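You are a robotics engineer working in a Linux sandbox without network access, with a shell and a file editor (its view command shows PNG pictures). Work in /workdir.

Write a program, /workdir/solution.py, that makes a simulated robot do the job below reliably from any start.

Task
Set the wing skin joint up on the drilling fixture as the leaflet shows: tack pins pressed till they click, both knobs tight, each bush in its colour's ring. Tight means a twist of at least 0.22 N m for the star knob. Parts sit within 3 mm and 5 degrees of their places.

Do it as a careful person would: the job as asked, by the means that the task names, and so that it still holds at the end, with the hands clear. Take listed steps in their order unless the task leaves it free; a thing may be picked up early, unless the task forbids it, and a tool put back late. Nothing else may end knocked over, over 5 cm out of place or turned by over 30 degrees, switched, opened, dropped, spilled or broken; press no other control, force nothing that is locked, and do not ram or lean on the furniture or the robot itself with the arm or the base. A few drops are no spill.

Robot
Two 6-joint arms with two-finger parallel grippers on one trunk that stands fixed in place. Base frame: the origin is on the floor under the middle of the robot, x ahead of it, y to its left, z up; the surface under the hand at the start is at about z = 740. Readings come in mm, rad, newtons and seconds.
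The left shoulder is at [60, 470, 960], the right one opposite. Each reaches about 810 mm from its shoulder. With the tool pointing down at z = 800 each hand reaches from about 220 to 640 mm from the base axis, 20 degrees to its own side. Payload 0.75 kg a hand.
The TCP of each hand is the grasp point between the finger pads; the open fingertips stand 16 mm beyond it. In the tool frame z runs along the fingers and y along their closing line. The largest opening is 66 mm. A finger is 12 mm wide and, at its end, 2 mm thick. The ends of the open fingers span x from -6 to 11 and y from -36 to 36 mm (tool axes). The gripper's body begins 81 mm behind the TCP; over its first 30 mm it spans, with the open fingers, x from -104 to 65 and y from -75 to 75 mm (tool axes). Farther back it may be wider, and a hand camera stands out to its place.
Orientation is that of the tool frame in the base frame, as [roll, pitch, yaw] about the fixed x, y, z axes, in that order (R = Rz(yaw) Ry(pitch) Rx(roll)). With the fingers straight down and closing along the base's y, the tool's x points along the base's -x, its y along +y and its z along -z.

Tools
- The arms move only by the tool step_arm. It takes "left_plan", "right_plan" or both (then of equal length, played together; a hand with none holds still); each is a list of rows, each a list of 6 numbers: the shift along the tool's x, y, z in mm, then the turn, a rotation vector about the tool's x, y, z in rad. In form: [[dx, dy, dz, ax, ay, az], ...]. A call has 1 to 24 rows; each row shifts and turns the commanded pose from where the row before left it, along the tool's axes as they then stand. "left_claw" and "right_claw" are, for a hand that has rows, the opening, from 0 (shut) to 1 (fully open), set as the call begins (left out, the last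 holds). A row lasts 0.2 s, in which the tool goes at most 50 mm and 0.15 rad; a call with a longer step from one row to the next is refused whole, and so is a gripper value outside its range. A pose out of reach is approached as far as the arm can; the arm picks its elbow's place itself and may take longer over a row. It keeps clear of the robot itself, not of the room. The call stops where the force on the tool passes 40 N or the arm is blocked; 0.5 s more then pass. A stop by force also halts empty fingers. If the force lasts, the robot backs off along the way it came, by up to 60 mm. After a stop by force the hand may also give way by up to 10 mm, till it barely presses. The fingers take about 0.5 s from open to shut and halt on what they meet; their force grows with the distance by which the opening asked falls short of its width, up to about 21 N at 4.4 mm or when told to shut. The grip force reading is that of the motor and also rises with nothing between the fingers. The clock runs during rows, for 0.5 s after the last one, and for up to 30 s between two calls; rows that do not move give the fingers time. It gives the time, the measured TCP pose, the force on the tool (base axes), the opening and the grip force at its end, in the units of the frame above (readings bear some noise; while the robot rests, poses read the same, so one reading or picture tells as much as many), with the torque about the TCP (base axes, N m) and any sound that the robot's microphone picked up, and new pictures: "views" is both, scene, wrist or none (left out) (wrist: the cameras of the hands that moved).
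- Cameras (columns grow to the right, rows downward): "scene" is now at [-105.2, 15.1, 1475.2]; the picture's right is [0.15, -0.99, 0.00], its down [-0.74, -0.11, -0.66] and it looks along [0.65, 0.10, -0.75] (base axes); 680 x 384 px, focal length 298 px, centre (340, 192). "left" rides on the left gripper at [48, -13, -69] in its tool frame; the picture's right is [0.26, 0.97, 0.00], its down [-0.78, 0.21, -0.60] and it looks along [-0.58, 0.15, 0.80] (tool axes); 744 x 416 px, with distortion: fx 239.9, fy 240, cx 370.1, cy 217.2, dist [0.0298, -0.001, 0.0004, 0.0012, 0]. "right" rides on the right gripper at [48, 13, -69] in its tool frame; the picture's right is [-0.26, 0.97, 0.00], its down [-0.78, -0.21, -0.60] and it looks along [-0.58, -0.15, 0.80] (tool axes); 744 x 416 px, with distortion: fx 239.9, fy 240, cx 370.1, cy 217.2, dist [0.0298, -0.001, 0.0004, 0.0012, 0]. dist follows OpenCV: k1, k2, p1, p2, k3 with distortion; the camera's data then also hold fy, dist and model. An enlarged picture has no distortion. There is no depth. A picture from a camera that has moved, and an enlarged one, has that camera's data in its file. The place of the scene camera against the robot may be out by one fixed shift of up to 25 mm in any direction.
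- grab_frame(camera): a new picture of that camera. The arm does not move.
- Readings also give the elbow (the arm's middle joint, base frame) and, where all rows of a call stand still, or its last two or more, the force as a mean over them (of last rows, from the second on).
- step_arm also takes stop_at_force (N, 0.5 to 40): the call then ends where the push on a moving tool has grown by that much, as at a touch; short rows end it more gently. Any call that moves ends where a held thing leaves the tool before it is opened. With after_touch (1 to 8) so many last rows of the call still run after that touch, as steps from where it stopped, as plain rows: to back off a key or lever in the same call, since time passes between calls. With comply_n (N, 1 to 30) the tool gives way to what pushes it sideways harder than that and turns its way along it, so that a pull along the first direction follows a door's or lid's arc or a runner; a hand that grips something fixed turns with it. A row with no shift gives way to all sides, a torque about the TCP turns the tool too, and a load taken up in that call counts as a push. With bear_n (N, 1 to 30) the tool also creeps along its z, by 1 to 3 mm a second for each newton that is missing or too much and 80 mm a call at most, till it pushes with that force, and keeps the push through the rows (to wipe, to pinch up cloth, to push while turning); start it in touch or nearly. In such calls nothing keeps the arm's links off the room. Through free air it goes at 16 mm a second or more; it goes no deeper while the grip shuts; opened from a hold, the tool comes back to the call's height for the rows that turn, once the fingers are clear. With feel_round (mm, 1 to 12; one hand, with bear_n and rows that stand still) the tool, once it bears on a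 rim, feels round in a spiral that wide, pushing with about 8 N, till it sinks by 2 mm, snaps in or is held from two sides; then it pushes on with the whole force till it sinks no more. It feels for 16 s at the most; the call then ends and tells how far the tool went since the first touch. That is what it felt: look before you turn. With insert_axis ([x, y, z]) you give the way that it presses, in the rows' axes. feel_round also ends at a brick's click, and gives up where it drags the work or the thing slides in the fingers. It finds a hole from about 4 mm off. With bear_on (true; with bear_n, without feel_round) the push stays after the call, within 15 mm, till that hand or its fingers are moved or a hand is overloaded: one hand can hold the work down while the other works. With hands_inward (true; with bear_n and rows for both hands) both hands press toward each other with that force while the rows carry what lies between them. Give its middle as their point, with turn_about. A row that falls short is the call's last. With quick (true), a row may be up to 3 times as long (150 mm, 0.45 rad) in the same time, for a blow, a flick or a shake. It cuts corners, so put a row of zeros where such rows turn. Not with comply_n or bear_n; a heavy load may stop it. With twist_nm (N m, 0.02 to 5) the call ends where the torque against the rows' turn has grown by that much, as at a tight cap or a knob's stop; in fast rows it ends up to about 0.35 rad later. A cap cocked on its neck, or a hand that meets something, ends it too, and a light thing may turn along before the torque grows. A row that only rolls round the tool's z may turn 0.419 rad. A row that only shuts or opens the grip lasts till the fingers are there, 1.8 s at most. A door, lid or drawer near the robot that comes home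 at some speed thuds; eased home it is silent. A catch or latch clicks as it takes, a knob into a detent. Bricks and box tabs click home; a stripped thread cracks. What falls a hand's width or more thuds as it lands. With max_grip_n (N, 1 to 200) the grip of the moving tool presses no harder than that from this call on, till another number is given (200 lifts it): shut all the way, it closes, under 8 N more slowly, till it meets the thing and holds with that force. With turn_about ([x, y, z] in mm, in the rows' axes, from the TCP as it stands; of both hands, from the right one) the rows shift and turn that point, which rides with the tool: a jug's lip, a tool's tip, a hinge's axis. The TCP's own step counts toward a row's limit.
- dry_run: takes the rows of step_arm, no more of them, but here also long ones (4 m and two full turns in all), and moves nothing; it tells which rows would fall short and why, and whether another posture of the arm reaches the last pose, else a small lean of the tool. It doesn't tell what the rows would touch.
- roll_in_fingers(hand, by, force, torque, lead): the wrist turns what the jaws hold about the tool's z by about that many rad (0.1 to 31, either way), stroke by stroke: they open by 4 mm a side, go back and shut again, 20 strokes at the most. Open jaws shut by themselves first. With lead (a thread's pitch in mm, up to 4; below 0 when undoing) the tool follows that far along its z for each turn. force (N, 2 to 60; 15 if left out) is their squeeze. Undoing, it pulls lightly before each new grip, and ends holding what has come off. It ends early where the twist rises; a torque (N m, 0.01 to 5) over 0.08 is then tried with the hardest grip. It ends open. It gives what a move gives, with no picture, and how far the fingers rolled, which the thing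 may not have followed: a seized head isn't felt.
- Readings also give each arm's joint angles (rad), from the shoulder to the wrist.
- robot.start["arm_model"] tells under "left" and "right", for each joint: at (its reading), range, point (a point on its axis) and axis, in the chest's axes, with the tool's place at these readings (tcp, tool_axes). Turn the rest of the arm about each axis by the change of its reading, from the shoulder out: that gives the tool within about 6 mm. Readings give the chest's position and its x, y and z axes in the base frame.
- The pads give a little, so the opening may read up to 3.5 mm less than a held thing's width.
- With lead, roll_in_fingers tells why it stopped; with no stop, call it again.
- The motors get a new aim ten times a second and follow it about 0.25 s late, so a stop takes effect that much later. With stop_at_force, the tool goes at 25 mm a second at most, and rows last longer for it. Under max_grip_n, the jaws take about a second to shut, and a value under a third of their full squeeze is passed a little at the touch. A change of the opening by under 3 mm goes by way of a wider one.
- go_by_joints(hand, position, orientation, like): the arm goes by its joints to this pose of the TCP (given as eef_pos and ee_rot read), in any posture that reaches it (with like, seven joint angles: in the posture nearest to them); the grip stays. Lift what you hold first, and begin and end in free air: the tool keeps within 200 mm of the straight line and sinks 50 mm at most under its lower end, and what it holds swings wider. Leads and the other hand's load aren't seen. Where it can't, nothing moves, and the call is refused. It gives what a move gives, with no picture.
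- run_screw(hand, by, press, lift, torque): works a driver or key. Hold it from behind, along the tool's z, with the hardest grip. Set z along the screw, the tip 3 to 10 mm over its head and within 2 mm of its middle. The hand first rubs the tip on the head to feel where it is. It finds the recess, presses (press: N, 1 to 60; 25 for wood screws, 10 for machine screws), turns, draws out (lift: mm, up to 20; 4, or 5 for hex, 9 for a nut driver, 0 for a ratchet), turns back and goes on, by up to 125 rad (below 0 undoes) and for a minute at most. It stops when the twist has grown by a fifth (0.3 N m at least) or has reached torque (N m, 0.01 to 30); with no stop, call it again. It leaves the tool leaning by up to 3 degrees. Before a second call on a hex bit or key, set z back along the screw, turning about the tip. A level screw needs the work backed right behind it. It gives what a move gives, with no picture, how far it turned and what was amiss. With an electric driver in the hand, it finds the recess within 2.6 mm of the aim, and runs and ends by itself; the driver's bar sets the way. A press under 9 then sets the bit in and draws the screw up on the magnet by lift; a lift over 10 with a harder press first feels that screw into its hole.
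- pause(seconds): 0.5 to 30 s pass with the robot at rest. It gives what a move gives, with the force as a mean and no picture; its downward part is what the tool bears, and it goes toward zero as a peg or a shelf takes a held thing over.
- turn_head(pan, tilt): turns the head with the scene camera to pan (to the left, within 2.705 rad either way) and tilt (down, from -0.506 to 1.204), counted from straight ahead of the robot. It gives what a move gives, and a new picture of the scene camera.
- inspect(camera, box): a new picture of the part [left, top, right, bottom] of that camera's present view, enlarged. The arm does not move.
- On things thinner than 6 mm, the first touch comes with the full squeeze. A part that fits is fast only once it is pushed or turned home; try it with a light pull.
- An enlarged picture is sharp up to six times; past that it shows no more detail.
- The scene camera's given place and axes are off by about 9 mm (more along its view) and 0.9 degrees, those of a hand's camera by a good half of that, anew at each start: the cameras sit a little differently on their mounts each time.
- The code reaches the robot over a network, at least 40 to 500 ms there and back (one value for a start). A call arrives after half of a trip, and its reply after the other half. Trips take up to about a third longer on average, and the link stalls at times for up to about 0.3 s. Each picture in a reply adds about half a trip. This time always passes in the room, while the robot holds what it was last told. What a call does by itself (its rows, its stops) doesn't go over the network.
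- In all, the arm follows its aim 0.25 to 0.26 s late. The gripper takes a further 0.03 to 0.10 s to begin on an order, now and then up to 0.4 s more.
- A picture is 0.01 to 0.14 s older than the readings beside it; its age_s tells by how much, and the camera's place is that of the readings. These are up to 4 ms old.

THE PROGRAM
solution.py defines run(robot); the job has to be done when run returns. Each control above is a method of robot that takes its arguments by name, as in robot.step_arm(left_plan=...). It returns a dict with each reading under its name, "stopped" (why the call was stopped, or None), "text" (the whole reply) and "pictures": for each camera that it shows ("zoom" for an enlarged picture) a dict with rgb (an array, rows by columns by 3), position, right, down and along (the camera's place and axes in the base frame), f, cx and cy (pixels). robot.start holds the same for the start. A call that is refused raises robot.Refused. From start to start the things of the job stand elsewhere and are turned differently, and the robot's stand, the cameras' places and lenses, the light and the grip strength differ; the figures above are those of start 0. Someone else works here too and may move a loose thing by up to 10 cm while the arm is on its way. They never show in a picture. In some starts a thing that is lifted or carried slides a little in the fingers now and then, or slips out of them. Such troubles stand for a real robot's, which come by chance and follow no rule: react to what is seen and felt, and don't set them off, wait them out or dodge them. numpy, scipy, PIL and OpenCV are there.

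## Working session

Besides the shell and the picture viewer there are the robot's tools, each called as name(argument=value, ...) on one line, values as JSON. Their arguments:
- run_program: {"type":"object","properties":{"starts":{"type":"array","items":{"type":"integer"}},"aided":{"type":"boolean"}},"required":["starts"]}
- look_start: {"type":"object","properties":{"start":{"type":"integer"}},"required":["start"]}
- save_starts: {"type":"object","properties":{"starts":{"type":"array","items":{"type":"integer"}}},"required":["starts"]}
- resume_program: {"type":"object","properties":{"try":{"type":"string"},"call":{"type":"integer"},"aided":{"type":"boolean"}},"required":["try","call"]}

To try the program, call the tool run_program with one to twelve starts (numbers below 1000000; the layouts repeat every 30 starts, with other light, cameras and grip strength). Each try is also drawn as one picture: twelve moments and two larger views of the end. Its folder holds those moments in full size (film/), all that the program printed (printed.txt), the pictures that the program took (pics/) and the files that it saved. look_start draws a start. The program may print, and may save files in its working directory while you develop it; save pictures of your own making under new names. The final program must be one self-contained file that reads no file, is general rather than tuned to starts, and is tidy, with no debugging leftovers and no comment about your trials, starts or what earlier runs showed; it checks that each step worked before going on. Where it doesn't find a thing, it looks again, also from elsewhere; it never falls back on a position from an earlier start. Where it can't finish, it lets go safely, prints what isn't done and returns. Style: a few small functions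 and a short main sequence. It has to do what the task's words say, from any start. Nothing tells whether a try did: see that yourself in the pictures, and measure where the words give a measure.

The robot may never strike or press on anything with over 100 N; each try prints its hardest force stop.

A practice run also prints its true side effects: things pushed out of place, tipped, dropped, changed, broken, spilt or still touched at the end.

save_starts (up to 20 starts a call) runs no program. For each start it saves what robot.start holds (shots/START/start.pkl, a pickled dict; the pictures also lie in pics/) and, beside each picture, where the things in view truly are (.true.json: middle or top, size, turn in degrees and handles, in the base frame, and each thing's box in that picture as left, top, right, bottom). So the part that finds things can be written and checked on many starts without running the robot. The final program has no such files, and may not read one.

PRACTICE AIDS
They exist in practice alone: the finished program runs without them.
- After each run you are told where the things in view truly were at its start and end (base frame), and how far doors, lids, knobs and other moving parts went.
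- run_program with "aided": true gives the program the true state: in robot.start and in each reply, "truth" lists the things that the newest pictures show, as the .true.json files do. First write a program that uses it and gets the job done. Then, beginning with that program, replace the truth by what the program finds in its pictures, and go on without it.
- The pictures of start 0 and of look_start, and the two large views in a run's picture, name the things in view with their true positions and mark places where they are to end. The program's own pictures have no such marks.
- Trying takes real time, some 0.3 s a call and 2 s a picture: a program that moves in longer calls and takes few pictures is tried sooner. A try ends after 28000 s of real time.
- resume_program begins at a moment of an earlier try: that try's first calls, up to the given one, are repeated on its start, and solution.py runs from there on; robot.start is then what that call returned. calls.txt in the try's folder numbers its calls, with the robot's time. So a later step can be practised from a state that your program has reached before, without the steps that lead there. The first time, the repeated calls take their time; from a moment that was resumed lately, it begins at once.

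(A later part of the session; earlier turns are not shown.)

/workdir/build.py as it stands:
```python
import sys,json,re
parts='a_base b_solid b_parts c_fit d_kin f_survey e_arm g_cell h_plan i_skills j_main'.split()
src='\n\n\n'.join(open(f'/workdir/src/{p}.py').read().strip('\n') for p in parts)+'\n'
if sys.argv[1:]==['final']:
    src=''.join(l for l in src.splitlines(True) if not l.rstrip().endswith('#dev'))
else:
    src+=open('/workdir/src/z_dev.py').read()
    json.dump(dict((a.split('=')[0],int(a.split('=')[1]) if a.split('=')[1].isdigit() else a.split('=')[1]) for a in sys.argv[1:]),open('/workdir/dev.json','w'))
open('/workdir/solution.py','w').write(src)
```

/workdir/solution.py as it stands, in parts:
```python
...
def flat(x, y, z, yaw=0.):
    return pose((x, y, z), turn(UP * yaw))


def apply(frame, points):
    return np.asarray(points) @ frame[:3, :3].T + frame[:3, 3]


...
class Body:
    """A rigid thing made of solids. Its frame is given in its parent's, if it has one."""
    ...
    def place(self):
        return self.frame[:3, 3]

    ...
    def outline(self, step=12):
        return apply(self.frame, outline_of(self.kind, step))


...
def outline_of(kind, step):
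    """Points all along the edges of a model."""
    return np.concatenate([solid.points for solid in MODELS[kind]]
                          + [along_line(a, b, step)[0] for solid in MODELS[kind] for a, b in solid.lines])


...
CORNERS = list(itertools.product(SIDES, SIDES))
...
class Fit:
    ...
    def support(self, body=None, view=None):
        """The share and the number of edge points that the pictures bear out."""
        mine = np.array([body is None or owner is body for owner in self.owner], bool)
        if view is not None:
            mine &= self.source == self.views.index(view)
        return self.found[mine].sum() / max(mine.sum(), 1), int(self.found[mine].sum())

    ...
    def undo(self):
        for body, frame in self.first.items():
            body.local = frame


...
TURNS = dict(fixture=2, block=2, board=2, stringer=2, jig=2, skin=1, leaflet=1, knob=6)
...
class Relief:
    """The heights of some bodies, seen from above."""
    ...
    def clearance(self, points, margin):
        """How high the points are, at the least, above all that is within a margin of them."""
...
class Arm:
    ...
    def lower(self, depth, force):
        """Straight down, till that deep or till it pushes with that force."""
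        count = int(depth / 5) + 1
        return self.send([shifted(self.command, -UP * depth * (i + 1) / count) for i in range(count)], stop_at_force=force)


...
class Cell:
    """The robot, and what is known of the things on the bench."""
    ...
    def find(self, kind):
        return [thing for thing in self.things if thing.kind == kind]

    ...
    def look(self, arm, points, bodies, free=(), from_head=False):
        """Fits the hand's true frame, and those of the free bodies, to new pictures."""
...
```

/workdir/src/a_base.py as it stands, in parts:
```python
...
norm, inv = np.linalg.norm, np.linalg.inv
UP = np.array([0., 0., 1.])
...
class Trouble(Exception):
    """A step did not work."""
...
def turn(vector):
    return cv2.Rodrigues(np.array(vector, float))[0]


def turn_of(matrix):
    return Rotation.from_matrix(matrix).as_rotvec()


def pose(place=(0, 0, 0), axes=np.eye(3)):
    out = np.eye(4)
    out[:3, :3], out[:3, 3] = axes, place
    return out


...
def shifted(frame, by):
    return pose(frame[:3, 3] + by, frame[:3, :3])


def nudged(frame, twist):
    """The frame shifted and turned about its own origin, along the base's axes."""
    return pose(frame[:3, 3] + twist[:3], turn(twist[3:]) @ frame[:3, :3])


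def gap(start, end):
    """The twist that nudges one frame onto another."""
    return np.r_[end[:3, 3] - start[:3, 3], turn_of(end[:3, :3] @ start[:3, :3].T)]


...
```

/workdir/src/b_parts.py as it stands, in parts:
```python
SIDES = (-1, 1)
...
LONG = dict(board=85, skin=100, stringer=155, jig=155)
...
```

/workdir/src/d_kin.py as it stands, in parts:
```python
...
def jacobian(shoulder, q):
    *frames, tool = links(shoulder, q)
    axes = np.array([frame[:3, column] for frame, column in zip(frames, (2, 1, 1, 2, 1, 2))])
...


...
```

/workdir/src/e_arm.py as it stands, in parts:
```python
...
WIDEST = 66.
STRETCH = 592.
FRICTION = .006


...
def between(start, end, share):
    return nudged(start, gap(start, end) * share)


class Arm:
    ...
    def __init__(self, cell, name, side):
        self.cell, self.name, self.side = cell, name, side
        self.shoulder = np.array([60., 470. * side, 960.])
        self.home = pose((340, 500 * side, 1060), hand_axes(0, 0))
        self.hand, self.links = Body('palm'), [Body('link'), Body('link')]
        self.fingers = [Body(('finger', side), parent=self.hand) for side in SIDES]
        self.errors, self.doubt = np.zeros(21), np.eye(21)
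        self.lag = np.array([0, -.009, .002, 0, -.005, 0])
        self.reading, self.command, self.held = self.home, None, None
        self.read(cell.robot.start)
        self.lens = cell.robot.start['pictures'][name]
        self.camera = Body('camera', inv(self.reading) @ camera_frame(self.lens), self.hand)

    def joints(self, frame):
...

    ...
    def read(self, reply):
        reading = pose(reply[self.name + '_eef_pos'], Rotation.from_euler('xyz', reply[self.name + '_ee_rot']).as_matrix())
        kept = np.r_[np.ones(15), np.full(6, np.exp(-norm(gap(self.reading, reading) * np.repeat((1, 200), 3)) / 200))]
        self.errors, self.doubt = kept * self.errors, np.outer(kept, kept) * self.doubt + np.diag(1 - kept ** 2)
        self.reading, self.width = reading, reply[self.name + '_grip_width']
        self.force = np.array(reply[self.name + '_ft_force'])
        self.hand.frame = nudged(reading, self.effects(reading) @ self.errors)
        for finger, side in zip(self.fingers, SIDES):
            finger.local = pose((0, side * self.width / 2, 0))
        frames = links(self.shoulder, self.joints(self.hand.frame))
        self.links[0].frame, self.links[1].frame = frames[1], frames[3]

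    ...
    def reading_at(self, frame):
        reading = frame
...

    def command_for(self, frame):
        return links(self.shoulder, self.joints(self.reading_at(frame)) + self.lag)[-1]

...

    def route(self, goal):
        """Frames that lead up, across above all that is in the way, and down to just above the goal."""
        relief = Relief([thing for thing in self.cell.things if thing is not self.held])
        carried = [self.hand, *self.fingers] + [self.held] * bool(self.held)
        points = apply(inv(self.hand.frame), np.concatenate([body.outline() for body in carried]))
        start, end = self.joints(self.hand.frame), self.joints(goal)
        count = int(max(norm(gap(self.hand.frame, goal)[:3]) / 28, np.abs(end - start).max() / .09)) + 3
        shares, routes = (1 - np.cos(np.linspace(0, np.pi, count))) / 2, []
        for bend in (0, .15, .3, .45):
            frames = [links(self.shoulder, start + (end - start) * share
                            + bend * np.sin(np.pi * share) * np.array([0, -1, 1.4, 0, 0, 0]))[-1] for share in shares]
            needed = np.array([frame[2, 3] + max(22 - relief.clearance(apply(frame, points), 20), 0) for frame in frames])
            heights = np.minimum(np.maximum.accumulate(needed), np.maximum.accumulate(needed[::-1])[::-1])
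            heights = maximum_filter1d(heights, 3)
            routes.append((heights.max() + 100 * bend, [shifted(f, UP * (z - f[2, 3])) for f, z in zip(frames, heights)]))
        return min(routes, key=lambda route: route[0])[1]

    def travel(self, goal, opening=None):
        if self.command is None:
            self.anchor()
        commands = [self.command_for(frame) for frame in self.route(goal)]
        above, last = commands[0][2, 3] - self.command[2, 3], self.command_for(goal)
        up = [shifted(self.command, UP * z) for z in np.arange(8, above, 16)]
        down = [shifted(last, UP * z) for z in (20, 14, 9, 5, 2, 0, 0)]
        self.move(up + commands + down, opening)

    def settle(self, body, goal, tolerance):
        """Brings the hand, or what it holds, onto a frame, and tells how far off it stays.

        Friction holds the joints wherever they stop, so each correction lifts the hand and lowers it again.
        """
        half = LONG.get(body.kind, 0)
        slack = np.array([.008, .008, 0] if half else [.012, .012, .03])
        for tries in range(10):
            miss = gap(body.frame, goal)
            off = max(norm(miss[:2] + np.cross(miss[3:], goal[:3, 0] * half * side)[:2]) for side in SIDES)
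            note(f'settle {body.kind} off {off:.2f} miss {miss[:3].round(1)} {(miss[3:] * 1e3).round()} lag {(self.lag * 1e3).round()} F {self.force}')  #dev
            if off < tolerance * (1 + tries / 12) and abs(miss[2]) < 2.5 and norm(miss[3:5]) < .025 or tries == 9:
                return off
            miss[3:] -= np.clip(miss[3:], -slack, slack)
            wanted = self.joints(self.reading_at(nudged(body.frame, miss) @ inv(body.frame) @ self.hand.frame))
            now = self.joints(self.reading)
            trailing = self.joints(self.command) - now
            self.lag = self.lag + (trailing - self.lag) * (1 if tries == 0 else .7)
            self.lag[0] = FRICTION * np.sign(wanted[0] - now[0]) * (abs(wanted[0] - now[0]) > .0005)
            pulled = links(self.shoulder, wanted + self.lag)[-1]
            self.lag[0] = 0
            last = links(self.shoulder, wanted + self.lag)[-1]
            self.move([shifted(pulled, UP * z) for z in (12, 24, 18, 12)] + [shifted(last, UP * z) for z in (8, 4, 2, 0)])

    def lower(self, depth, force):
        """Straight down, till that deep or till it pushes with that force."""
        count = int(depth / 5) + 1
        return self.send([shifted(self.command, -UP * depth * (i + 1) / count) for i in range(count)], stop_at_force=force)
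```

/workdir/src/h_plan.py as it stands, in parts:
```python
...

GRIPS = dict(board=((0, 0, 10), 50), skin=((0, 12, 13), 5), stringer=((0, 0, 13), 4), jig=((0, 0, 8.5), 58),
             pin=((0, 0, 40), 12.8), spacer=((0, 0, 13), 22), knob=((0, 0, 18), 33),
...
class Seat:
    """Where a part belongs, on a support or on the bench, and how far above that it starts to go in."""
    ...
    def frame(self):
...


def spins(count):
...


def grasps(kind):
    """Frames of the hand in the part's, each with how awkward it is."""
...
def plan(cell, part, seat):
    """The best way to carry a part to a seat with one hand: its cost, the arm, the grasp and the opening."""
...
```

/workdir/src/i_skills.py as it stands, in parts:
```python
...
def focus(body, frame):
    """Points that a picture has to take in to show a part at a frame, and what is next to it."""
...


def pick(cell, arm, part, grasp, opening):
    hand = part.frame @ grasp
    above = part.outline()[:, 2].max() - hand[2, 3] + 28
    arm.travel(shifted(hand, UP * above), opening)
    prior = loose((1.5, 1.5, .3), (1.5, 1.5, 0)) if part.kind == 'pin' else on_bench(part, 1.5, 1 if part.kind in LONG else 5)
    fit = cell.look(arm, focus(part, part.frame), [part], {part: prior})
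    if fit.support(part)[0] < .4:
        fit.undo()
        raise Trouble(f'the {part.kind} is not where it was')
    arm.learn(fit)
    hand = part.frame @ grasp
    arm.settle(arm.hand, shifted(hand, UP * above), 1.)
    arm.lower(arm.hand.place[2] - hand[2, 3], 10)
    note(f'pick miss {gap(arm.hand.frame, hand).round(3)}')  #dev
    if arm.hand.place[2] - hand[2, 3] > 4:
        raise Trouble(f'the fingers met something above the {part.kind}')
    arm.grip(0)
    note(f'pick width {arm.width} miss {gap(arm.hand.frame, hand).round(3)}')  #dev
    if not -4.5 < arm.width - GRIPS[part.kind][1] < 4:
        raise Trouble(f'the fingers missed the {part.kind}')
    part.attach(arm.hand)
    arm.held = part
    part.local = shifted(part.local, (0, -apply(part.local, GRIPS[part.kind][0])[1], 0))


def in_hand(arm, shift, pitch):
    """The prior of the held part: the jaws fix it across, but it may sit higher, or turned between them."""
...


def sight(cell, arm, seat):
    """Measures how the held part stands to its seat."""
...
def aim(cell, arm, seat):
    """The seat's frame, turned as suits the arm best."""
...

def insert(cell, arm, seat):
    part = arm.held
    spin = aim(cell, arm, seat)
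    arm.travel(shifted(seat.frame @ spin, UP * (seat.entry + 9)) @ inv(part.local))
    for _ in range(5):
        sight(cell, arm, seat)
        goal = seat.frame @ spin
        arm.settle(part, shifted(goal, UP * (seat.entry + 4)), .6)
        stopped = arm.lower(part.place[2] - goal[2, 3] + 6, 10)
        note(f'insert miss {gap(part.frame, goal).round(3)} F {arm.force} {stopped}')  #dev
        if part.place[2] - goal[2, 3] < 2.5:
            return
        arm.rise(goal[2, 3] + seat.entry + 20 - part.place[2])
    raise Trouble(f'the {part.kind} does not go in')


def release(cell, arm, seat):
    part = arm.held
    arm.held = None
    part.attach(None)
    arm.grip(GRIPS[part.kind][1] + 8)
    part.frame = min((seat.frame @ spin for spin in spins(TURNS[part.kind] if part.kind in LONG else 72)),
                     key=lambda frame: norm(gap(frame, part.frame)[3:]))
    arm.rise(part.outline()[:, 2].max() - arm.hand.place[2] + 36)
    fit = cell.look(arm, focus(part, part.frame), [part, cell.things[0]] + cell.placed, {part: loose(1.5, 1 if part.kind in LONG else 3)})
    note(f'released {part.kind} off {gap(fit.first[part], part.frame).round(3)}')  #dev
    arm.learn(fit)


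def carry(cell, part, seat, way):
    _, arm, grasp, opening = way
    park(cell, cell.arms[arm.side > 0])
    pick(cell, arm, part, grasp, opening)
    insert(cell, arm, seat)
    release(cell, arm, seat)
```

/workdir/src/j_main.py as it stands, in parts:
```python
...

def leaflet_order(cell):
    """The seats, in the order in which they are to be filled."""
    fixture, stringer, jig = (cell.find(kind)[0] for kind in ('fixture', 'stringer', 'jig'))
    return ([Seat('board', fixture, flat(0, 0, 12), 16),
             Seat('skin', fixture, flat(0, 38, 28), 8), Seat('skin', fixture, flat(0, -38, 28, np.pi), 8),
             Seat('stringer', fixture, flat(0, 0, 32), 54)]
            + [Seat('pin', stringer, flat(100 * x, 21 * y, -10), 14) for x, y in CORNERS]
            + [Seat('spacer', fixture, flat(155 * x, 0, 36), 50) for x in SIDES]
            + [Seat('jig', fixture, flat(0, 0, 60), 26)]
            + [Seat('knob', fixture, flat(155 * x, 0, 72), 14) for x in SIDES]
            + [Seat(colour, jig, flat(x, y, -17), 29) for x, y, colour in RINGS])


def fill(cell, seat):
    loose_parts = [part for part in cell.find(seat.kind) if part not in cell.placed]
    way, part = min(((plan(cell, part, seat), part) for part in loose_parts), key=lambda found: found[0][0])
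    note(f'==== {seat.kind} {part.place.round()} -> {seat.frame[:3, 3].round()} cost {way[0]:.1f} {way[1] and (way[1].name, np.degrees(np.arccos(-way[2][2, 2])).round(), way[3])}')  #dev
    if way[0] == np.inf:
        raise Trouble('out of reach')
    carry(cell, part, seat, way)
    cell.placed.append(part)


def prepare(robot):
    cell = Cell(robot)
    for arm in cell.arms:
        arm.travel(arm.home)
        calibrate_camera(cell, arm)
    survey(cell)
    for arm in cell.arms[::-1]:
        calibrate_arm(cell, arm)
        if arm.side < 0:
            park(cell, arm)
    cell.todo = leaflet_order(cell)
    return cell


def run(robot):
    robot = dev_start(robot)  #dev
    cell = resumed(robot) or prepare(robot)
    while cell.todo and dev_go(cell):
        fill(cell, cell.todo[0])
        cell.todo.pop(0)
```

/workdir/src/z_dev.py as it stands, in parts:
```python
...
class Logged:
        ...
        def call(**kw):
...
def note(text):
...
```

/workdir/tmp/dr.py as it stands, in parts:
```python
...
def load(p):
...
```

```bash
cd /workdir; mkdir -p old/v1 && cp src/*.py old/v1/; python - <<'E'
import re
s=open('src/e_arm.py').read()
a=s.index('    def command_for'); b=s.index('    def route')
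s=s[:a]+'''    def trailing(self, reading):
        """How far the command lies off a reading, after a move downward."""
        return jacobian(self.shoulder, self.joints(reading)) @ LAG

    def command_for(self, frame):
        reading = self.reading_at(frame)
        return nudged(reading, self.trailing(reading))

    def anchor(self):
        """Rows only shift the commanded pose; in free air, this sets it to a known one."""
        if self.lost:
            self.command, self.lost = nudged(self.reading, self.trailing(self.reading)), False
            self.cell.call('go_by_joints', hand=self.name, position=self.command[:3, 3].tolist(), like=self.angles,
                           orientation=Rotation.from_matrix(self.command[:3, :3]).as_euler('xyz').tolist())

    def row_to(self, frame):
        """The row that takes the command to a frame, rounded as the robot does."""
        step = inv(self.command) @ frame
        shift, angles = step[:3, 3].round(1), np.radians(np.degrees(turn_of(step[:3, :3])).round(2))
        self.command = self.command @ pose(shift, turn(angles))
        return [*shift.tolist(), *angles.tolist()]

    def send(self, commands, opening=None, **options):
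        """Leads the commanded pose through some frames; tells why that stopped early, if it did."""
        path = []
        for start, end in zip([self.command] + commands, commands):
            count = int(max(norm(gap(start, end)[:3]) / 45, norm(gap(start, end)[3:]) / .14)) + 1
            path += [between(start, end, (i + 1) / count) for i in range(count)]
        if opening is not None:
            options[self.name + '_claw'] = float(np.clip(opening / WIDEST, 0, 1))
        for first in range(0, len(path), 24):
            offset = gap(self.reading, self.command)
            options[self.name + '_plan'] = [self.row_to(frame) for frame in path[first:first + 24]]
            stopped = self.cell.call('step_arm', **options)['stopped']
            if stopped or 'bear_n' in options:
                self.command, self.lost = nudged(self.reading, offset), True
                return stopped

    def move(self, commands, opening=None, **options):
        """As send, where nothing is expected in the way."""
        stopped = self.send(commands, opening, **options)
        if stopped:
            raise Trouble(f'the {self.name} arm stopped: {stopped}')

    def grip(self, opening, **options):
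        return self.send([self.command] * 4, opening, **options)

    def rise(self, height):
        """Straight up by at least that much; friction takes the first part of the way."""
        goal = self.reading[2, 3] + height
        while self.reading[2, 3] < goal - 3 and self.command[2, 3] < goal + 40:
            way = max(goal + 20 - self.command[2, 3], 8)
            self.move([shifted(self.command, UP * way * share) for share in (.1, .2, .35, .55, .8, 1)])
        self.anchor()

'''+s[b:]
a=s.index('    def travel')
s=s[:a]+'''    def travel(self, goal, opening=None):
        self.anchor()
        commands = [self.command_for(frame) for frame in self.route(goal)]
        above, last = commands[0][2, 3] - self.command[2, 3], self.command_for(goal)
        up = [shifted(self.command, UP * z) for z in np.arange(8, above, 16)]
        self.move(up + commands + [nudged(last, self.back_off(last) * share) for share in EASING], opening)

    def back_off(self, frame):
        """A twist upward that turns every joint by more than its friction leaves it free."""
        motions = jacobian(self.shoulder, self.joints(frame))
        sides = np.sign(self.joints(shifted(frame, UP)) - self.joints(frame))
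        return np.r_[UP * 24, 0, 0, 0] + motions @ np.r_[.018, sides[[2, 2, 3, 2, 5]] * (-.012, .024, .012, -.012, .016)]

    def settle(self, body, goal, tolerance):
        """Brings the hand, or what it holds, onto a frame, and tells how far off it stays.

        Friction holds the joints wherever they stop, so each correction backs off and comes in the same way again.
        """
        half = LONG.get(body.kind, 0)
        slack = np.array([.006, .006, 0] if half else [.012, .012, .03])
        for tries in range(9):
            miss = gap(body.frame, goal)
            off = max(norm(miss[:2] + np.cross(miss[3:], goal[:3, 0] * half * side)[:2]) for side in SIDES)
            note(f'settle {body.kind} off {off:.2f} miss {miss[:3].round(1)} {(miss[3:] * 1e3).round()}')  #dev
            if off < tolerance * (1 + tries / 8) and abs(miss[2]) < 2 and norm(miss[3:5]) < .025 or tries == 8:
                return off
            miss[3:] -= np.clip(miss[3:], -slack, slack)
            miss *= 1 if tries == 0 else .7 if tries == 1 else min(.5, 1 / off)
            wanted = nudged(body.frame, miss) @ inv(body.frame) @ self.hand.frame
            last = nudged(self.command, gap(self.reading, self.reading_at(wanted)))
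            self.move([nudged(last, self.back_off(last) * share) for share in (.6, 1, *EASING)])

    def sink(self, depth, lead=12):
        """Straight down by a depth, or till something holds the soft arm that far behind. Tells how far it went."""
        top, start = self.reading[2, 3], self.command[2, 3]
        while True:
            gone, sent = top - self.reading[2, 3], start - self.command[2, 3]
            step = min(gone + lead, depth) - sent
            if step < 2.5 and sent:
                return gone
            self.move([shifted(self.command, -UP * step * share) for share in (.3, .6, .85, 1)])
'''
s=s.replace('''FRICTION = .006
''','''LAG = np.array([-.006, -.009, 0, 0, -.003, 0])
EASING = np.linspace(1, 0, 15) ** 2
''')
s=s.replace('''        self.lag = np.array([0, -.009, .002, 0, -.005, 0])
        self.reading, self.command, self.held = self.home, None, None
''','''        self.reading, self.command, self.lost, self.held = self.home, None, True, None
''')
s=s.replace('''        self.force = np.array(reply[self.name + '_ft_force'])
''','''        self.force, self.angles = np.array(reply[self.name + '_ft_force']), reply[self.name + '_joint angles']
''')
open('src/e_arm.py','w').write(s)
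E
python - <<'E'
import pickle
s=pickle.load(open('/workdir/shots/1/start.pkl','rb')); print([k for k in s]); print(s['left_joint angles'] if 'left_joint angles' in s else None)
f=open('/workdir/runs/010_start1/log.pkl','rb'); print(list(pickle.load(f)[2]))
E
```

```text
['stopped', 'text', 'time_s', 'left_eef_pos', 'left_ee_rot', 'left_ft_force', 'left_wrist_torque', 'left_grip_width', 'left_gripper_force', 'left_joint angles', 'left_elbow', 'right_eef_pos', 'right_ee_rot', 'right_ft_force', 'right_wrist_torque', 'right_grip_width', 'right_gripper_force', 'right_joint angles', 'right_elbow', 'chest position', 'chest axes', 'head pan, tilt', 'pictures', 'arm_model']
[0.974, 0.618, 0.0, 0.908, 0.0, 1.644, 0.97]
['stopped', 'text', 'time_s', 'left_eef_pos', 'left_ee_rot', 'left_ft_force', 'left_wrist_torque', 'left_grip_width', 'left_gripper_force', 'left_joint angles', 'left_elbow', 'right_eef_pos', 'right_ee_rot', 'right_ft_force', 'right_wrist_torque', 'right_grip_width', 'right_gripper_force', 'right_joint angles', 'right_elbow', 'chest position', 'chest axes', 'head pan, tilt']
```

```bash
cd /workdir; python - <<'E'
s=open('src/i_skills.py').read()
s=s.replace('''    above = part.outline()[:, 2].max() - hand[2, 3] + 28
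    arm.travel(shifted(hand, UP * above), opening)
''','''    above = part.outline()[:, 2].max() - hand[2, 3] + 22
    arm.travel(shifted(hand, UP * (above + 10)), opening)
''')
s=s.replace('''    arm.lower(arm.hand.place[2] - hand[2, 3], 10)
''','''    arm.sink(arm.hand.place[2] - hand[2, 3])
''')
a=s.index('def insert'); b=s.index('def release')
s=s[:a]+'''def insert(cell, arm, seat):
    part = arm.held
    spin = aim(cell, arm, seat)
    arm.travel(shifted(seat.frame @ spin, UP * (seat.entry + 12)) @ inv(part.local))
    for _ in range(5):
        sight(cell, arm, seat)
        goal = seat.frame @ spin
        arm.settle(part, shifted(goal, UP * (seat.entry + 3)), .6 if seat.support else 3)
        arm.sink(part.place[2] - goal[2, 3] + 10)
        note(f'insert miss {gap(part.frame, goal).round(3)} F {arm.force}')  #dev
        if part.place[2] - goal[2, 3] < 2.5:
            return
        dev_look(cell, arm, seat)  #dev
        arm.send([arm.command] * 2, bear_n=9, feel_round=4, insert_axis=(-arm.hand.frame[2, :3]).tolist())
        note(f'felt miss {gap(part.frame, goal).round(3)} F {arm.force}')  #dev
        arm.sink(part.place[2] - goal[2, 3] + 6, 8)
        note(f'insert miss {gap(part.frame, goal).round(3)} F {arm.force}')  #dev
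        if part.place[2] - goal[2, 3] < 2.5:
            return
        dev_look(cell, arm, seat)  #dev
        arm.rise(goal[2, 3] + seat.entry + 15 - part.place[2])
    raise Trouble(f'the {part.kind} does not go in')


'''+s[b:]
s=s.replace('''    arm.rise(part.outline()[:, 2].max() - arm.hand.place[2] + 36)
''','''    arm.rise(part.outline()[:, 2].max() - arm.hand.place[2] + 30)
''')
s=s.replace('''    insert(cell, arm, seat)
    release''','''    insert(cell, arm, seat)
    if part.kind == 'pin' and seat.support.kind == 'stringer':
        press(cell, arm, seat)
    release''')
s=s.replace('''def carry(''','''def press(cell, arm, seat):
    for k in range(6):
        arm.move([shifted(arm.command, -UP * z) for z in (2, 4, 6, 8, 8)])
        note(f'press {gap(arm.held.frame, seat.frame)[:3].round(2)} lead {gap(arm.reading, arm.command)[:3].round(1)} F {arm.force}')  #dev
        if 'click' in cell.reply['text']:
            break
    dev_look(cell, arm, seat)  #dev
    arm.move([shifted(arm.command, UP * z * (k + 1)) for z in (4, 8)])


def carry(''')
open('src/i_skills.py','w').write(s)

s=open('src/h_plan.py').read()
s+='''

def free_spots(cell, part):
    """Clear places on the bench for a part, beginning in front of the fixture, where both arms reach best."""
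    relief, (x, y, z) = Relief([thing for thing in cell.things if thing is not part]), cell.things[0].place
    spots = [flat(x - back, y + side, z, np.radians(yaw)) for back in (165, 135, 60, -20) for side in range(-480, 481, 40)
             for yaw in ((90, -90, 45, -45, 0, 180) if part.kind in LONG else (0,))[::1 + (TURNS.get(part.kind) == 2)]]
    spots = [spot for spot in spots if relief.clearance(apply(spot, outline_of(part.kind, 12)), 28) > -8]
    return sorted(spots, key=lambda spot: norm(spot[:2, 3] - (x - 200, 0)))


def stop_over(cell, part, seat):
    """The cost and the seat of a place where a part can change hands or grasps. A pin has to stand in a spacer."""
    spacers = [spacer for spacer in cell.find('spacer') if spacer not in cell.placed]
    if part.kind == 'pin':
        holders = spacers + [Body('spacer', spot) for spot in free_spots(cell, spacers[0])]
        stops = [Seat('pin', holder, flat(0, 0, 10), 14) for holder in holders]
    else:
        stops = [Seat(part.kind, None, spot, 0) for spot in free_spots(cell, part)]
    best, start = (np.inf, None), part.frame
    for stop in stops[:60]:
        cost = plan(cell, part, stop)[0]
        if cost < best[0]:
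            part.frame = stop.frame
            best = min(best, (cost + plan(cell, part, seat)[0], stop), key=lambda found: found[0])
            part.frame = start
        if best[0] < EASY:
            break
    return best
'''
s=s.replace('''GRIPS = dict(''','''EASY = 10
GRIPS = dict(''')
open('src/h_plan.py','w').write(s)

s=open('src/j_main.py').read()
a=s.index('def fill'); b=s.index('def prepare')
s=s[:a]+'''def fill(cell, seat):
    """Brings the handiest loose part of the kind to a seat, with a stop on the way if one hand cannot do it well."""
    loose_parts = [part for part in cell.find(seat.kind) if part not in cell.placed]
    way, part = min(((plan(cell, part, seat), part) for part in loose_parts), key=lambda found: found[0][0])
    if way[0] > EASY + 5:
        cost, stop = stop_over(cell, part, seat)
        note(f'direct {way[0]:.1f} stop-over {cost:.1f}')  #dev
        if cost + 5 < way[0]:
            if stop.support and stop.support not in cell.things:
                stop.support = fill(cell, Seat('spacer', None, stop.support.frame, 0))
            carry(cell, part, stop, plan(cell, part, stop))
            way = plan(cell, part, seat)
    carry(cell, part, seat, way)
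    return part


'''+s[b:]
s=s.replace('''        fill(cell, cell.todo[0])
''','''        cell.placed.append(fill(cell, cell.todo[0]))
''')
s=s.replace('''            + [Seat('pin', stringer, flat(100 * x, 21 * y, -10), 14) for x, y in CORNERS]
''','''            + far_first([Seat('pin', stringer, flat(100 * x, 21 * y, -10), 14) for x, y in CORNERS])
''')
s=s.replace('''[Seat('pin', stringer, flat(100 * x, 21 * y, -10), 14)''','''[Seat('pin', fixture, flat(100 * x, 21 * y, 22), 14)''')
s=s.replace('''def leaflet_order''','''def far_first(seats):
    return sorted(seats, key=lambda seat: -norm(seat.frame[:2, 3] - (60, -470)))


def leaflet_order''')
open('src/j_main.py','w').write(s)
s=open('src/i_skills.py').read()
s=s.replace('''    _, arm, grasp, opening = way
''','''    cost, arm, grasp, opening = way
    note(f'==== {seat.kind} {part.place.round()} -> {seat.frame[:3, 3].round()} cost {cost:.1f} {arm and (arm.name, np.degrees(np.arccos(-grasp[2, 2] * .9999)).round(), opening)}')  #dev
    if cost == np.inf:
        raise Trouble(f'the {part.kind} is out of reach')
''').replace("seat.support.kind == 'stringer'","seat.support.kind == 'fixture'")
open('src/i_skills.py','w').write(s)
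s=open('src/z_dev.py').read()
s+='''def dev_look(cell, arm, seat):
    part = arm.held
    fit = cell.look(arm, focus(part, part.frame), [part, cell.things[0]] + cell.placed, {part: in_hand(arm, 2, 5)}, from_head=True)
    g = min((gap(part.frame, seat.frame @ s) for s in spins(72)), key=lambda g: norm(g[3:]))
    note(f'   devlook miss {g[:3].round(1)} {(g[3:] * 1e3).round()} in hand {gap(fit.first[part], part.local).round(3)}'); fit.undo()
'''
open('src/z_dev.py','w').write(s)
E
python build.py left=10
cat > tmp/pl.py <<'E'
import sys,time,pickle; sys.path.insert(0,'/workdir')
exec(open('/workdir/solution.py').read())
class R: pass
def carry(cell,part,seat,way):
    global line
    line+=f' {seat.kind}{"" if seat.support else "*"}:{way[0]:.0f}{way[1].name[0] if way[1] else ""}{int(np.degrees(np.arccos(-way[2][2,2]*.9999))) if way[1] else ""}'
    part.frame=seat.frame
note=lambda t:0
for s in map(int,sys.argv[1:]):
    r=R(); r.start=pickle.load(open(f'/workdir/shots/{s}/start.pkl','rb'))
    cell=Cell(r); cell.things=[Body(k,f) for k,f in pickle.load(open(f'/workdir/tmp/layout{s}.pkl','rb'))]
    line=f'start {s} {cell.things[0].place[:2].round()}'; t=time.time()
    for seat in leaflet_order(cell):
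        cell.placed.append(fill(cell,seat))
    print(line,round(time.time()-t))
E
export OMP_NUM_THREADS=1 OPENBLAS_NUM_THREADS=1; (python tmp/pl.py 1 2 3 4 5 > tmp/o1.txt 2>&1 &  python tmp/pl.py 6 7 8 9 10 > tmp/o2.txt 2>&1; wait); cat tmp/o1.txt tmp/o2.txt
```

```text
start 1 [500.  40.] board:4l25 skin:5l10 skin*:1l0 skin:9l40 stringer:2l25 spacer*:1r0 pin:0r0 pin:0l5 pin:11r55 pin:1r20 pin:1r10 spacer:0r5 spacer*:1r0 spacer:0l0 jig*:0r0 jig:2l25 knob:0r5 knob:0l0 yellow:1r25 yellow:7r50 blue:5r45 blue:3r30 white:2r30 white:7r35 25
start 2 [450. -10.] board:5l25 skin:5l15 skin:13l35 stringer:1r20 pin:5r40 pin:4r35 pin:0r0 pin:0r0 spacer:0r0 spacer*:1r0 spacer:0l0 jig:2r20 knob:0r0 knob:0l0 yellow:0r5 yellow:2r30 blue:1r25 blue:0r10 white:1r15 white:2r30 13
start 3 [500.  40.] board:4l25 skin:1l10 skin:9l30 stringer:2l25 pin:0r0 pin:1l25 pin:11r55 pin:1r20 pin:1r10 spacer:1r5 spacer:8l45 jig*:0r0 jig:3l20 knob:0r5 knob:0l0 yellow:2r30 yellow:8r50 blue:5r45 blue:3r30 white:2r35 white:7r35 16
start 4 [500.  40.] board:4l25 skin:1l10 skin*:1l0 skin:9l40 stringer:2l25 spacer*:0r0 pin:0r0 pin:0l5 pin:11r55 pin:1r20 pin:1r10 spacer:0r5 spacer*:0r0 spacer:0l0 jig*:1r15 jig:2l25 knob:1r5 knob:1l0 yellow:3r20 yellow:9r45 blue:6r45 blue:13r40 white:3r30 white:7r45 18
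start 5 [500.  40.] board:4l25 skin:5l0 skin:11l30 stringer:2l25 spacer*:0r0 pin:0r0 pin:0l5 pin:11r55 pin:1r20 pin:1r10 spacer:0r5 spacer*:0r0 spacer:0l0 jig*:0r0 jig:2l25 knob:0r5 knob:0l0 yellow:1r25 yellow:9r50 blue:4r45 blue:4r30 white:2r35 white:6r45 18
start 6 [501. -60.] board:inf skin:5l30 skin:inf stringer:1r20 pin:4r40 pin:3r30 pin:0r5 pin:0r0 spacer:0r0 spacer:9l50 jig:2r20 knob:0r0 knob:0l10 yellow:1r5 yellow:3r40 blue:1r20 blue:1r10 white:1r15 white:3r30 45
start 7 [500.  40.] board:4l20 skin:1l10 skin:9l30 stringer:2l25 spacer*:0r0 pin:0r0 pin:0l5 pin:11r55 pin:1r20 pin:1r10 spacer:0r5 spacer*:5r40 spacer:0l0 jig*:1r15 jig:2l25 knob:1r5 knob:0l0 yellow:1r20 yellow:9r50 blue:5r45 blue:inf white:2r35 white:7r45 30
start 8 [451.  90.] board:1l0 skin:0l0 skin:1l10 stringer:0l0 spacer*:0r10 pin:0r0 pin:0l0 pin:0r0 pin:0l0 pin:1r20 pin:1r10 spacer:0r5 spacer*:1r15 spacer:0l0 jig*:9r0 jig:0l0 knob:1r5 knob:1l0 yellow:1r25 yellow:5l35 blue:5r50 blue:4r30 white:4r45 white:11r40 19
start 9 [500. -60.] board:inf skin*:1l0 skin:7l30 skin:inf stringer:1r20 pin:5r40 pin:3r30 pin:0r5 pin:0r0 spacer:0r0 spacer*:1r5 spacer:0l10 jig:5r20 knob:1r0 knob:1l10 yellow:0r5 yellow:4r40 blue:2r20 blue:4r40 white:2r10 white:2r30 38
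start 10 [500. -10.] board:8l30 skin:3l25 skin:16l45 stringer:4r30 pin:9r45 pin:5r40 pin:0r10 pin:0r5 spacer:1r0 spacer*:4r35 spacer:0l5 jig:5r30 knob:1r0 knob:1l0 yellow:1r15 yellow:4r35 blue:4r30 blue:inf white:1r20 white:2r35 47
```

run_program(starts=[2,3])

```text
start 2: the program crashed; ended at 164 s after 52 calls; force stops 0; side effects: none; picture: runs/014_start2/film.png
truly, at the start (base frame, mm): backing board middle [270.0, 431.0, 748.0], turned 88.0 degrees; skin panel middle [436.0, 269.0, 752.0], turned -5.0 degrees; skin panel middle [452.0, 398.0, 752.0], turned 0.0 degrees; primed splice stringer middle [291.0, -38.0, 752.0], turned -75.0 degrees; drill jig bar middle [414.0, -270.0, 746.0], turned 0.0 degrees; blue slip bush middle [582.0, -101.0, 761.0], turned 170.0 degrees; blue slip bush middle [514.0, -202.0, 761.0], turned -116.0 degrees; yellow slip bush middle [469.0, -326.0, 761.0], turned -2.0 degrees; yellow slip bush middle [603.0, -146.0, 761.0], turned -139.0 degrees; white slip bush middle [626.0, -472.0, 761.0], turned 47.0 degrees; white slip bush middle [704.0, -329.0, 761.0], turned -83.0 degrees; brass spacer middle [360.0, -614.0, 752.0], turned 103.0 degrees; brass spacer middle [306.0, -387.0, 752.0], turned 107.0 degrees; copper tack pin middle [373.0, -370.0, 784.0], turned -90.0 degrees; copper tack pin middle [373.0, -420.0, 784.0], turned -90.0 degrees; copper tack pin middle [419.0, -370.0, 784.0], turned -90.0 degrees
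truly, at the end (base frame, mm): backing board middle [272.0, 428.0, 748.0], turned 91.0 degrees; skin panel middle [436.0, 269.0, 752.0], turned -5.0 degrees; skin panel middle [452.0, 398.0, 752.0], turned 0.0 degrees; primed splice stringer middle [291.0, -38.0, 752.0], turned -75.0 degrees; drill jig bar middle [414.0, -270.0, 746.0], turned 0.0 degrees; blue slip bush middle [582.0, -101.0, 761.0], turned 170.0 degrees; blue slip bush middle [514.0, -202.0, 761.0], turned -116.0 degrees; yellow slip bush middle [469.0, -326.0, 761.0], turned -2.0 degrees; yellow slip bush middle [603.0, -146.0, 761.0], turned -139.0 degrees; white slip bush middle [626.0, -472.0, 761.0], turned 47.0 degrees; white slip bush middle [704.0, -329.0, 761.0], turned -83.0 degrees; brass spacer middle [360.0, -614.0, 752.0], turned 103.0 degrees; brass spacer middle [306.0, -387.0, 752.0], turned 107.0 degrees; copper tack pin middle [373.0, -370.0, 784.0], turned -90.0 degrees; copper tack pin middle [373.0, -420.0, 784.0], turned -90.0 degrees; copper tack pin middle [419.0, -370.0, 784.0], turned -90.0 degrees
Traceback (most recent call last):
  File "solution.py", line 1255, in run
    cell.placed.append(fill(cell, cell.todo[0]))
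                       ~~~~^^^^^^^^^^^^^^^^^^^^
  File "solution.py", line 1233, in fill
    carry(cell, part, seat, way)
    ~~~~~^^^^^^^^^^^^^^^^^^^^^^^
  File "solution.py", line 1196, in carry
    insert(cell, arm, seat)
    ~~~~~~^^^^^^^^^^^^^^^^^
  File "solution.py", line 1145, in insert
    arm.travel(shifted(seat.frame @ spin, UP * (seat.entry + 12)) @ inv(part.local))
    ~~~~~~~~~~^^^^^^^^^^^^^^^^^^^^^^^^^^^^^^^^^^^^^^^^^^^^^^^^^^^^^^^^^^^^^^^^^^^^^^
  File "solution.py", line 819, in travel
    self.move(up + commands + [nudged(last, self.back_off(last) * share) for share in EASING], opening)
    ~~~~~~~~~^^^^^^^^^^^^^^^^^^^^^^^^^^^^^^^^^^^^^^^^^^^^^^^^^^^^^^^^^^^^^^^^^^^^^^^^^^^^^^^^^^^^^^^^^^
  File "solution.py", line 784, in move
    raise Trouble(f'the {self.name} arm stopped: {stopped}')
sol.Trouble: the left arm stopped: stopped in row 10 (left hand): the held thing left the tool; the commanded pose is now the measured one

start 3: the program crashed; ended at 424 s after 148 calls; force stops 0; side effects: none; picture: runs/014_start3/film.png
truly, at the start (base frame, mm): backing board middle [316.0, 325.0, 748.0], turned -87.0 degrees; skin panel middle [525.0, 303.0, 752.0], turned 154.0 degrees; skin panel middle [595.0, 546.0, 752.0], turned 1.0 degrees; primed splice stringer middle [312.0, 43.0, 752.0], turned -85.0 degrees; drill jig bar middle [466.0, -216.0, 746.0], turned 0.0 degrees; blue slip bush middle [575.0, -476.0, 761.0], turned -38.0 degrees; blue slip bush middle [369.0, -277.0, 761.0], turned -102.0 degrees; yellow slip bush middle [685.0, -168.0, 761.0], turned -92.0 degrees; yellow slip bush middle [708.0, -374.0, 761.0], turned 111.0 degrees; white slip bush middle [284.0, -359.0, 761.0], turned 116.0 degrees;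 white slip bush middle [590.0, -156.0, 761.0], turned 28.0 degrees; brass spacer middle [403.0, -69.0, 752.0], turned -118.0 degrees; brass spacer middle [282.0, -277.0, 752.0], turned 67.0 degrees; copper tack pin middle [423.0, -320.0, 784.0], turned -90.0 degrees; copper tack pin middle [423.0, -370.0, 784.0], turned -90.0 degrees; copper tack pin middle [469.0, -320.0, 784.0], turned -90.0 degrees
truly, at the end (base frame, mm): backing board middle [500.0, 41.0, 760.0], turned -90.0 degrees; skin panel middle [461.0, 40.0, 780.0], turned 90.0 degrees; skin panel middle [538.0, 40.0, 780.0], turned -90.0 degrees; primed splice stringer middle [499.0, 39.0, 821.0], turned -90.0 degrees; drill jig bar middle [466.0, -216.0, 746.0], turned 0.0 degrees; blue slip bush middle [575.0, -476.0, 761.0], turned -38.0 degrees; blue slip bush middle [369.0, -277.0, 761.0], turned -102.0 degrees; yellow slip bush middle [685.0, -168.0, 761.0], turned -92.0 degrees; yellow slip bush middle [708.0, -374.0, 761.0], turned 111.0 degrees; white slip bush middle [284.0, -359.0, 761.0], turned 116.0 degrees; white slip bush middle [590.0, -156.0, 761.0], turned 28.0 degrees; brass spacer middle [403.0, -69.0, 752.0], turned -118.0 degrees; brass spacer middle [282.0, -277.0, 752.0], turned 67.0 degrees; copper tack pin middle [423.0, -320.0, 784.0], turned -90.0 degrees; copper tack pin middle [423.0, -370.0, 784.0], turned -90.0 degrees; copper tack pin middle [469.0, -320.0, 784.0], turned -90.0 degrees
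Traceback (most recent call last):
  File "solution.py", line 1255, in run
    cell.placed.append(fill(cell, cell.todo[0]))
                       ~~~~^^^^^^^^^^^^^^^^^^^^
  File "solution.py", line 1233, in fill
    carry(cell, part, seat, way)
    ~~~~~^^^^^^^^^^^^^^^^^^^^^^^
  File "solution.py", line 1196, in carry
    insert(cell, arm, seat)
    ~~~~~~^^^^^^^^^^^^^^^^^
  File "solution.py", line 1162, in insert
    arm.rise(goal[2, 3] + seat.entry + 15 - part.place[2])
    ~~~~~~~~^^^^^^^^^^^^^^^^^^^^^^^^^^^^^^^^^^^^^^^^^^^^^^
  File "solution.py", line 794, in rise
    self.move([shifted(self.command, UP * way * share) for share in (.1, .2, .35, .55, .8, 1)])
    ~~~~~~~~~^^^^^^^^^^^^^^^^^^^^^^^^^^^^^^^^^^^^^^^^^^^^^^^^^^^^^^^^^^^^^^^^^^^^^^^^^^^^^^^^^^
  File "solution.py", line 784, in move
    raise Trouble(f'the {self.name} arm stopped: {stopped}')
sol.Trouble: the left arm stopped: stopped in row 6 (left hand): the held thing left the tool; the commanded pose is now the measured one
```

```bash
cd /workdir; sed -n '/====/,$p' runs/014_start2/out.txt | cut -c1-170; sed -n '/====/,$p' runs/014_start3/out.txt | cut -c1-190
```

```text
  43    136   103 ==== board [258. 437. 740.] -> [443.  -2. 752.] cost 4.2 ('left', np.float64(20.0), 66)
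  47    152   110 look board 1.00/127 |x| 1.0
  47    152   110 settle palm off 3.35 miss [ -2.8  -1.8 -10.5] [-7. 14.  3.]
  48    156   112 settle palm off 1.04 miss [ 0.7 -0.8 -1. ] [-5. 12.  5.]
  50    160   113 pick miss [ 2.077  0.597 -0.653  0.     0.009  0.004]
  51    161   114 pick width 49.4 miss [ 2.41   0.342 -0.551  0.     0.007  0.009]
  52    164   116    stopped: stopped in row 10 (left hand): the held thing left the tool; the commanded pose is now the measured one
  44    134   104 ==== board [309. 327. 740.] -> [492.  42. 752.] cost 4.1 ('left', np.float64(25.0), 66)
  48    148   111 look board 0.98/122 |x| 1.0
  48    148   111 settle palm off 2.26 miss [ -2.   -1.1 -12. ] [ 0. 14. -1.]
  49    153   112 settle palm off 6.40 miss [ 6.3 -1.3  1.6] [-2. -1. -6.]
  50    157   114 settle palm off 3.76 miss [-3.7  0.9 -1.9] [-2.  8.  1.]
  51    161   115 settle palm off 3.97 miss [-3.7  1.5 -0.4] [-2.  6. -5.]
  52    166   117 settle palm off 2.74 miss [-2.6  0.9  0. ] [-2.  6. -5.]
  53    170   118 settle palm off 0.93 miss [-0.8  0.5 -1.4] [-3. 10. -4.]
  55    173   120 pick miss [ 0.922  0.301  0.019 -0.004  0.005 -0.004]
  56    174   121 pick width 49.8 miss [ 0.918  0.378  0.024 -0.004  0.008 -0.004]
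  60    184   129 look board 0.80/259 fixture 0.82/893 |x| 5.1
  60    184   129 in hand [ 1.874  0.162  5.568 -0.007 -0.003 -0.004] hand [ 0.491  1.092  0.587  0.002  0.003 -0.   ]
  60    184   129 settle board off 3.26 miss [ 1.2 -2.5  2.5] [ -7.  -5. -10.]
  61    189   131 settle board off 2.30 miss [ 1.5 -1.4 -0.2] [-11. -12.   4.]
  62    194   133 settle board off 0.48 miss [ 0.2 -0.2  2.4] [-13. -10.   3.]
  63    198   135 settle board off 1.51 miss [ 0.9 -1.2  6.3] [-12. -10.  -1.]
  64    202   138 settle board off 0.74 miss [-0.3  0.3  0.8] [-6. -5. -5.]
  68    208   142 insert miss [-0.777  2.004 -7.016  0.005  0.004 -0.006] F [-8.2  7.   6.3]
  70    208   145 look board 0.83/277 fixture 0.82/908 |x| 2.0
  70    208   145    devlook miss [-1.   3.6 -7.5] [97.  1. -5.] in hand [-1.227 -0.077  0.746  0.003 -0.092 -0.002]
  71    222   152    stopped: stopped in row 2 (left hand): it sank and bears again, or is held from two sides; the commanded pose is now th
  71    222   152    text: the left tool went since the first touch: [-1.9, 3.0, -10.9]
  71    222   152 felt miss [-0.008  0.621  3.643  0.051  0.034 -0.013] F [-0.2  1.3  0. ]
  72    224   153 insert miss [-0.008  0.621  3.643  0.051  0.034 -0.013] F [ 3.5 -2.6  2.4]
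  76    229   157 look board 0.98/108 fixture 0.93/278 |x| 1.1
  76    229   157 released board off [-0.393 -0.002 -0.708  0.001  0.001  0.   ]
  76    229   157 ==== skin [518. 305. 740.] -> [454.  42. 768.] cost 0.7 ('left', np.float64(10.0), 21)
  79    238   162 look skin 0.96/199 |x| 2.7
  79    238   162 settle palm off 2.13 miss [  0.9   1.9 -10.4] [-12.   3.  -5.]
  80    243   164 settle palm off 0.18 miss [ 0.2 -0.1  1.3] [-13.  -1.   2.]
  82    246   165 pick miss [-0.033  0.153 -0.998 -0.011  0.002  0.001]
  83    248   166 pick width 4.1 miss [ 0.354  0.234 -0.5   -0.01   0.003  0.   ]
  87    256   174 look skin 0.86/475 fixture 0.84/575 board 0.97/65 |x| 2.0
  87    256   174 in hand [ 0.708  0.258 -0.403  0.009 -0.018  0.   ] hand [-0.266 -0.766 -0.234 -0.001 -0.003  0.001]
  87    256   174 settle skin off 2.81 miss [ 1.3 -2.1 -5.2] [ 13. -13.  -6.]
  88    262   176 settle skin off 0.75 miss [ 0.5 -0.2  2.1] [ 9. -2.  3.]
  89    266   179 settle skin off 0.49 miss [-0.5  0.  -0.8] [ 5. -5. -0.]
  91    269   181 insert miss [-0.44   0.731  0.416  0.011 -0.001 -0.002] F [-3.9  5.5 12.8]
  95    276   186 look skin 0.97/160 fixture 0.90/97 board 0.97/35 |x| 1.5
  95    276   186 released skin off [-0.439 -0.564 -0.108 -0.003  0.017 -0.   ]
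  95    276   186 ==== skin [588. 548. 740.] -> [530.  42. 768.] cost 9.6 ('left', np.float64(30.0), 21)
  98    286   193 look skin 0.92/206 |x| 2.1
  98    286   193 settle palm off 1.82 miss [ 1.   1.5 -9.7] [-8. -5. -7.]
  99    291   195 settle palm off 0.62 miss [0.4 0.5 0.5] [-6. -4.  0.]
 101    294   196 pick miss [ 1.634  0.986  0.385 -0.004 -0.007  0.001]
 102    296   197 pick width 3.7 miss [ 1.475  0.77   0.614 -0.01  -0.008  0.003]
 106    305   206 look skin 0.91/445 fixture 0.78/205 board 0.40/2 skin 0.90/342 |x| 3.5
 106    305   206 in hand [ 0.327  1.292  0.67  -0.008 -0.008  0.001] hand [-0.068  0.823  1.055 -0.004  0.    -0.005]
 106    305   206 settle skin off 3.80 miss [ 1.2 -3.6  0. ] [ 3. -1.  1.]
 107    310   210 settle skin off 1.12 miss [-0.8 -0.2 -1.1] [ 2. -3. -3.]
 108    315   212 settle skin off 1.07 miss [ 0.4 -0.9  0.5] [-5. -3. -1.]
 109    319   215 settle skin off 0.83 miss [-0.4  0.6 -1.7] [0. 1. 2.]
 110    323   217 settle skin off 1.03 miss [ 0.7 -0.3  1.9] [ 4. -3.  3.]
 111    327   220 settle skin off 0.85 miss [ 0.4 -0.5  2.2] [-2. -5. -3.]
 112    331   222 settle skin off 0.23 miss [-0.1  0.1 -0.2] [-1. -7. -1.]
 114    334   225 insert miss [-0.962  0.674  1.078 -0.     0.001  0.001] F [-3.   3.8  6.9]
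 119    343   232 look skin 0.96/158 fixture 0.96/53 skin 0.71/92 |x| 2.0
 119    343   232 released skin off [ 0.395 -1.13  -1.644 -0.013 -0.002 -0.004]
 119    343   232 ==== stringer [305.  46. 740.] -> [492.  42. 772.] cost 2.1 ('left', np.float64(25.0), 20)
 122    351   238 look stringer 0.73/199 |x| 2.6
 122    351   238 settle palm off 2.31 miss [ 0.1  2.3 -8. ] [ 2. -2. -3.]
 123    356   240 settle palm off 1.27 miss [-0.6 -1.1 -0.2] [-2. -5. -4.]
 124    360   242 settle palm off 0.42 miss [-0.3  0.3 -0.1] [-4. -3. -7.]
 126    363   243 pick miss [ 2.728 -0.435  0.364 -0.007 -0.01  -0.001]
 127    365   244 pick width 3.7 miss [ 1.102 -0.087  0.089 -0.004 -0.003 -0.003]
 131    372   252 look stringer 0.89/571 fixture 0.82/182 skin 0.91/326 skin 0.88/91 |x| 3.6
 131    372   253 in hand [-1.191  0.058  1.395 -0.005 -0.017 -0.003] hand [ 1.492 -0.8   -0.673 -0.009  0.005 -0.004]
 131    372   253 settle stringer off 0.79 miss [ 0.2  0.3 -0.4] [11. -7. -3.]
 132    378   256 settle stringer off 0.90 miss [-0.  -0.9  0.8] [ 3. -3. -1.]
 133    382   258 settle stringer off 1.06 miss [-0.1  0.9 -2. ] [ 6. -7.  3.]
 134    386   261 settle stringer off 1.22 miss [ 0.3 -0.7  2.9] [-0. -8. -5.]
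 135    391   263 settle stringer off 3.02 miss [2.2 0.5 3.9] [  3. -15.  -5.]
 136    395   265 settle stringer off 0.95 miss [0.1 0.8 1.8] [ 3. -5.  3.]
 140    401   269 insert miss [ -0.812   1.012 -38.574   0.007   0.006   0.005] F [-4.4  5.4  6.8]
 142    401   273 look stringer 0.88/558 fixture 0.81/150 skin 0.89/304 skin 0.92/131 |x| 1.9
 142    401   273    devlook miss [ -0.5   0.1 -38.3] [-85.   4.   2.] in hand [ 1.203 -0.08  -0.527  0.001  0.09  -0.002]
 143    416   281    stopped: stopped in row 2 (left hand): it sank and bears again, or is held from two sides; the commanded pose is now th
 143    416   281    text: the left tool went since the first touch: [1.2, -0.9, -4.1]
 143    416   281 felt miss [ -1.582   2.112 -34.363   0.013  -0.012   0.005] F [11.  -6.9  3.7]
 144    418   282 insert miss [ -1.651   2.196 -34.086   0.017  -0.01    0.006] F [-5.6  7.   7.1]
 146    418   285 look stringer 0.89/559 fixture 0.82/155 skin 0.90/386 skin 0.83/134 |x| 2.8
 146    418   285    devlook miss [ -1.4   0.1 -35.4] [-83. -18.   1.] in hand [ 1.595 -0.157 -2.406  0.004  0.1   -0.006]
 148    424   288    stopped: stopped in row 6 (left hand): the held thing left the tool; the commanded pose is now the measured one
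```

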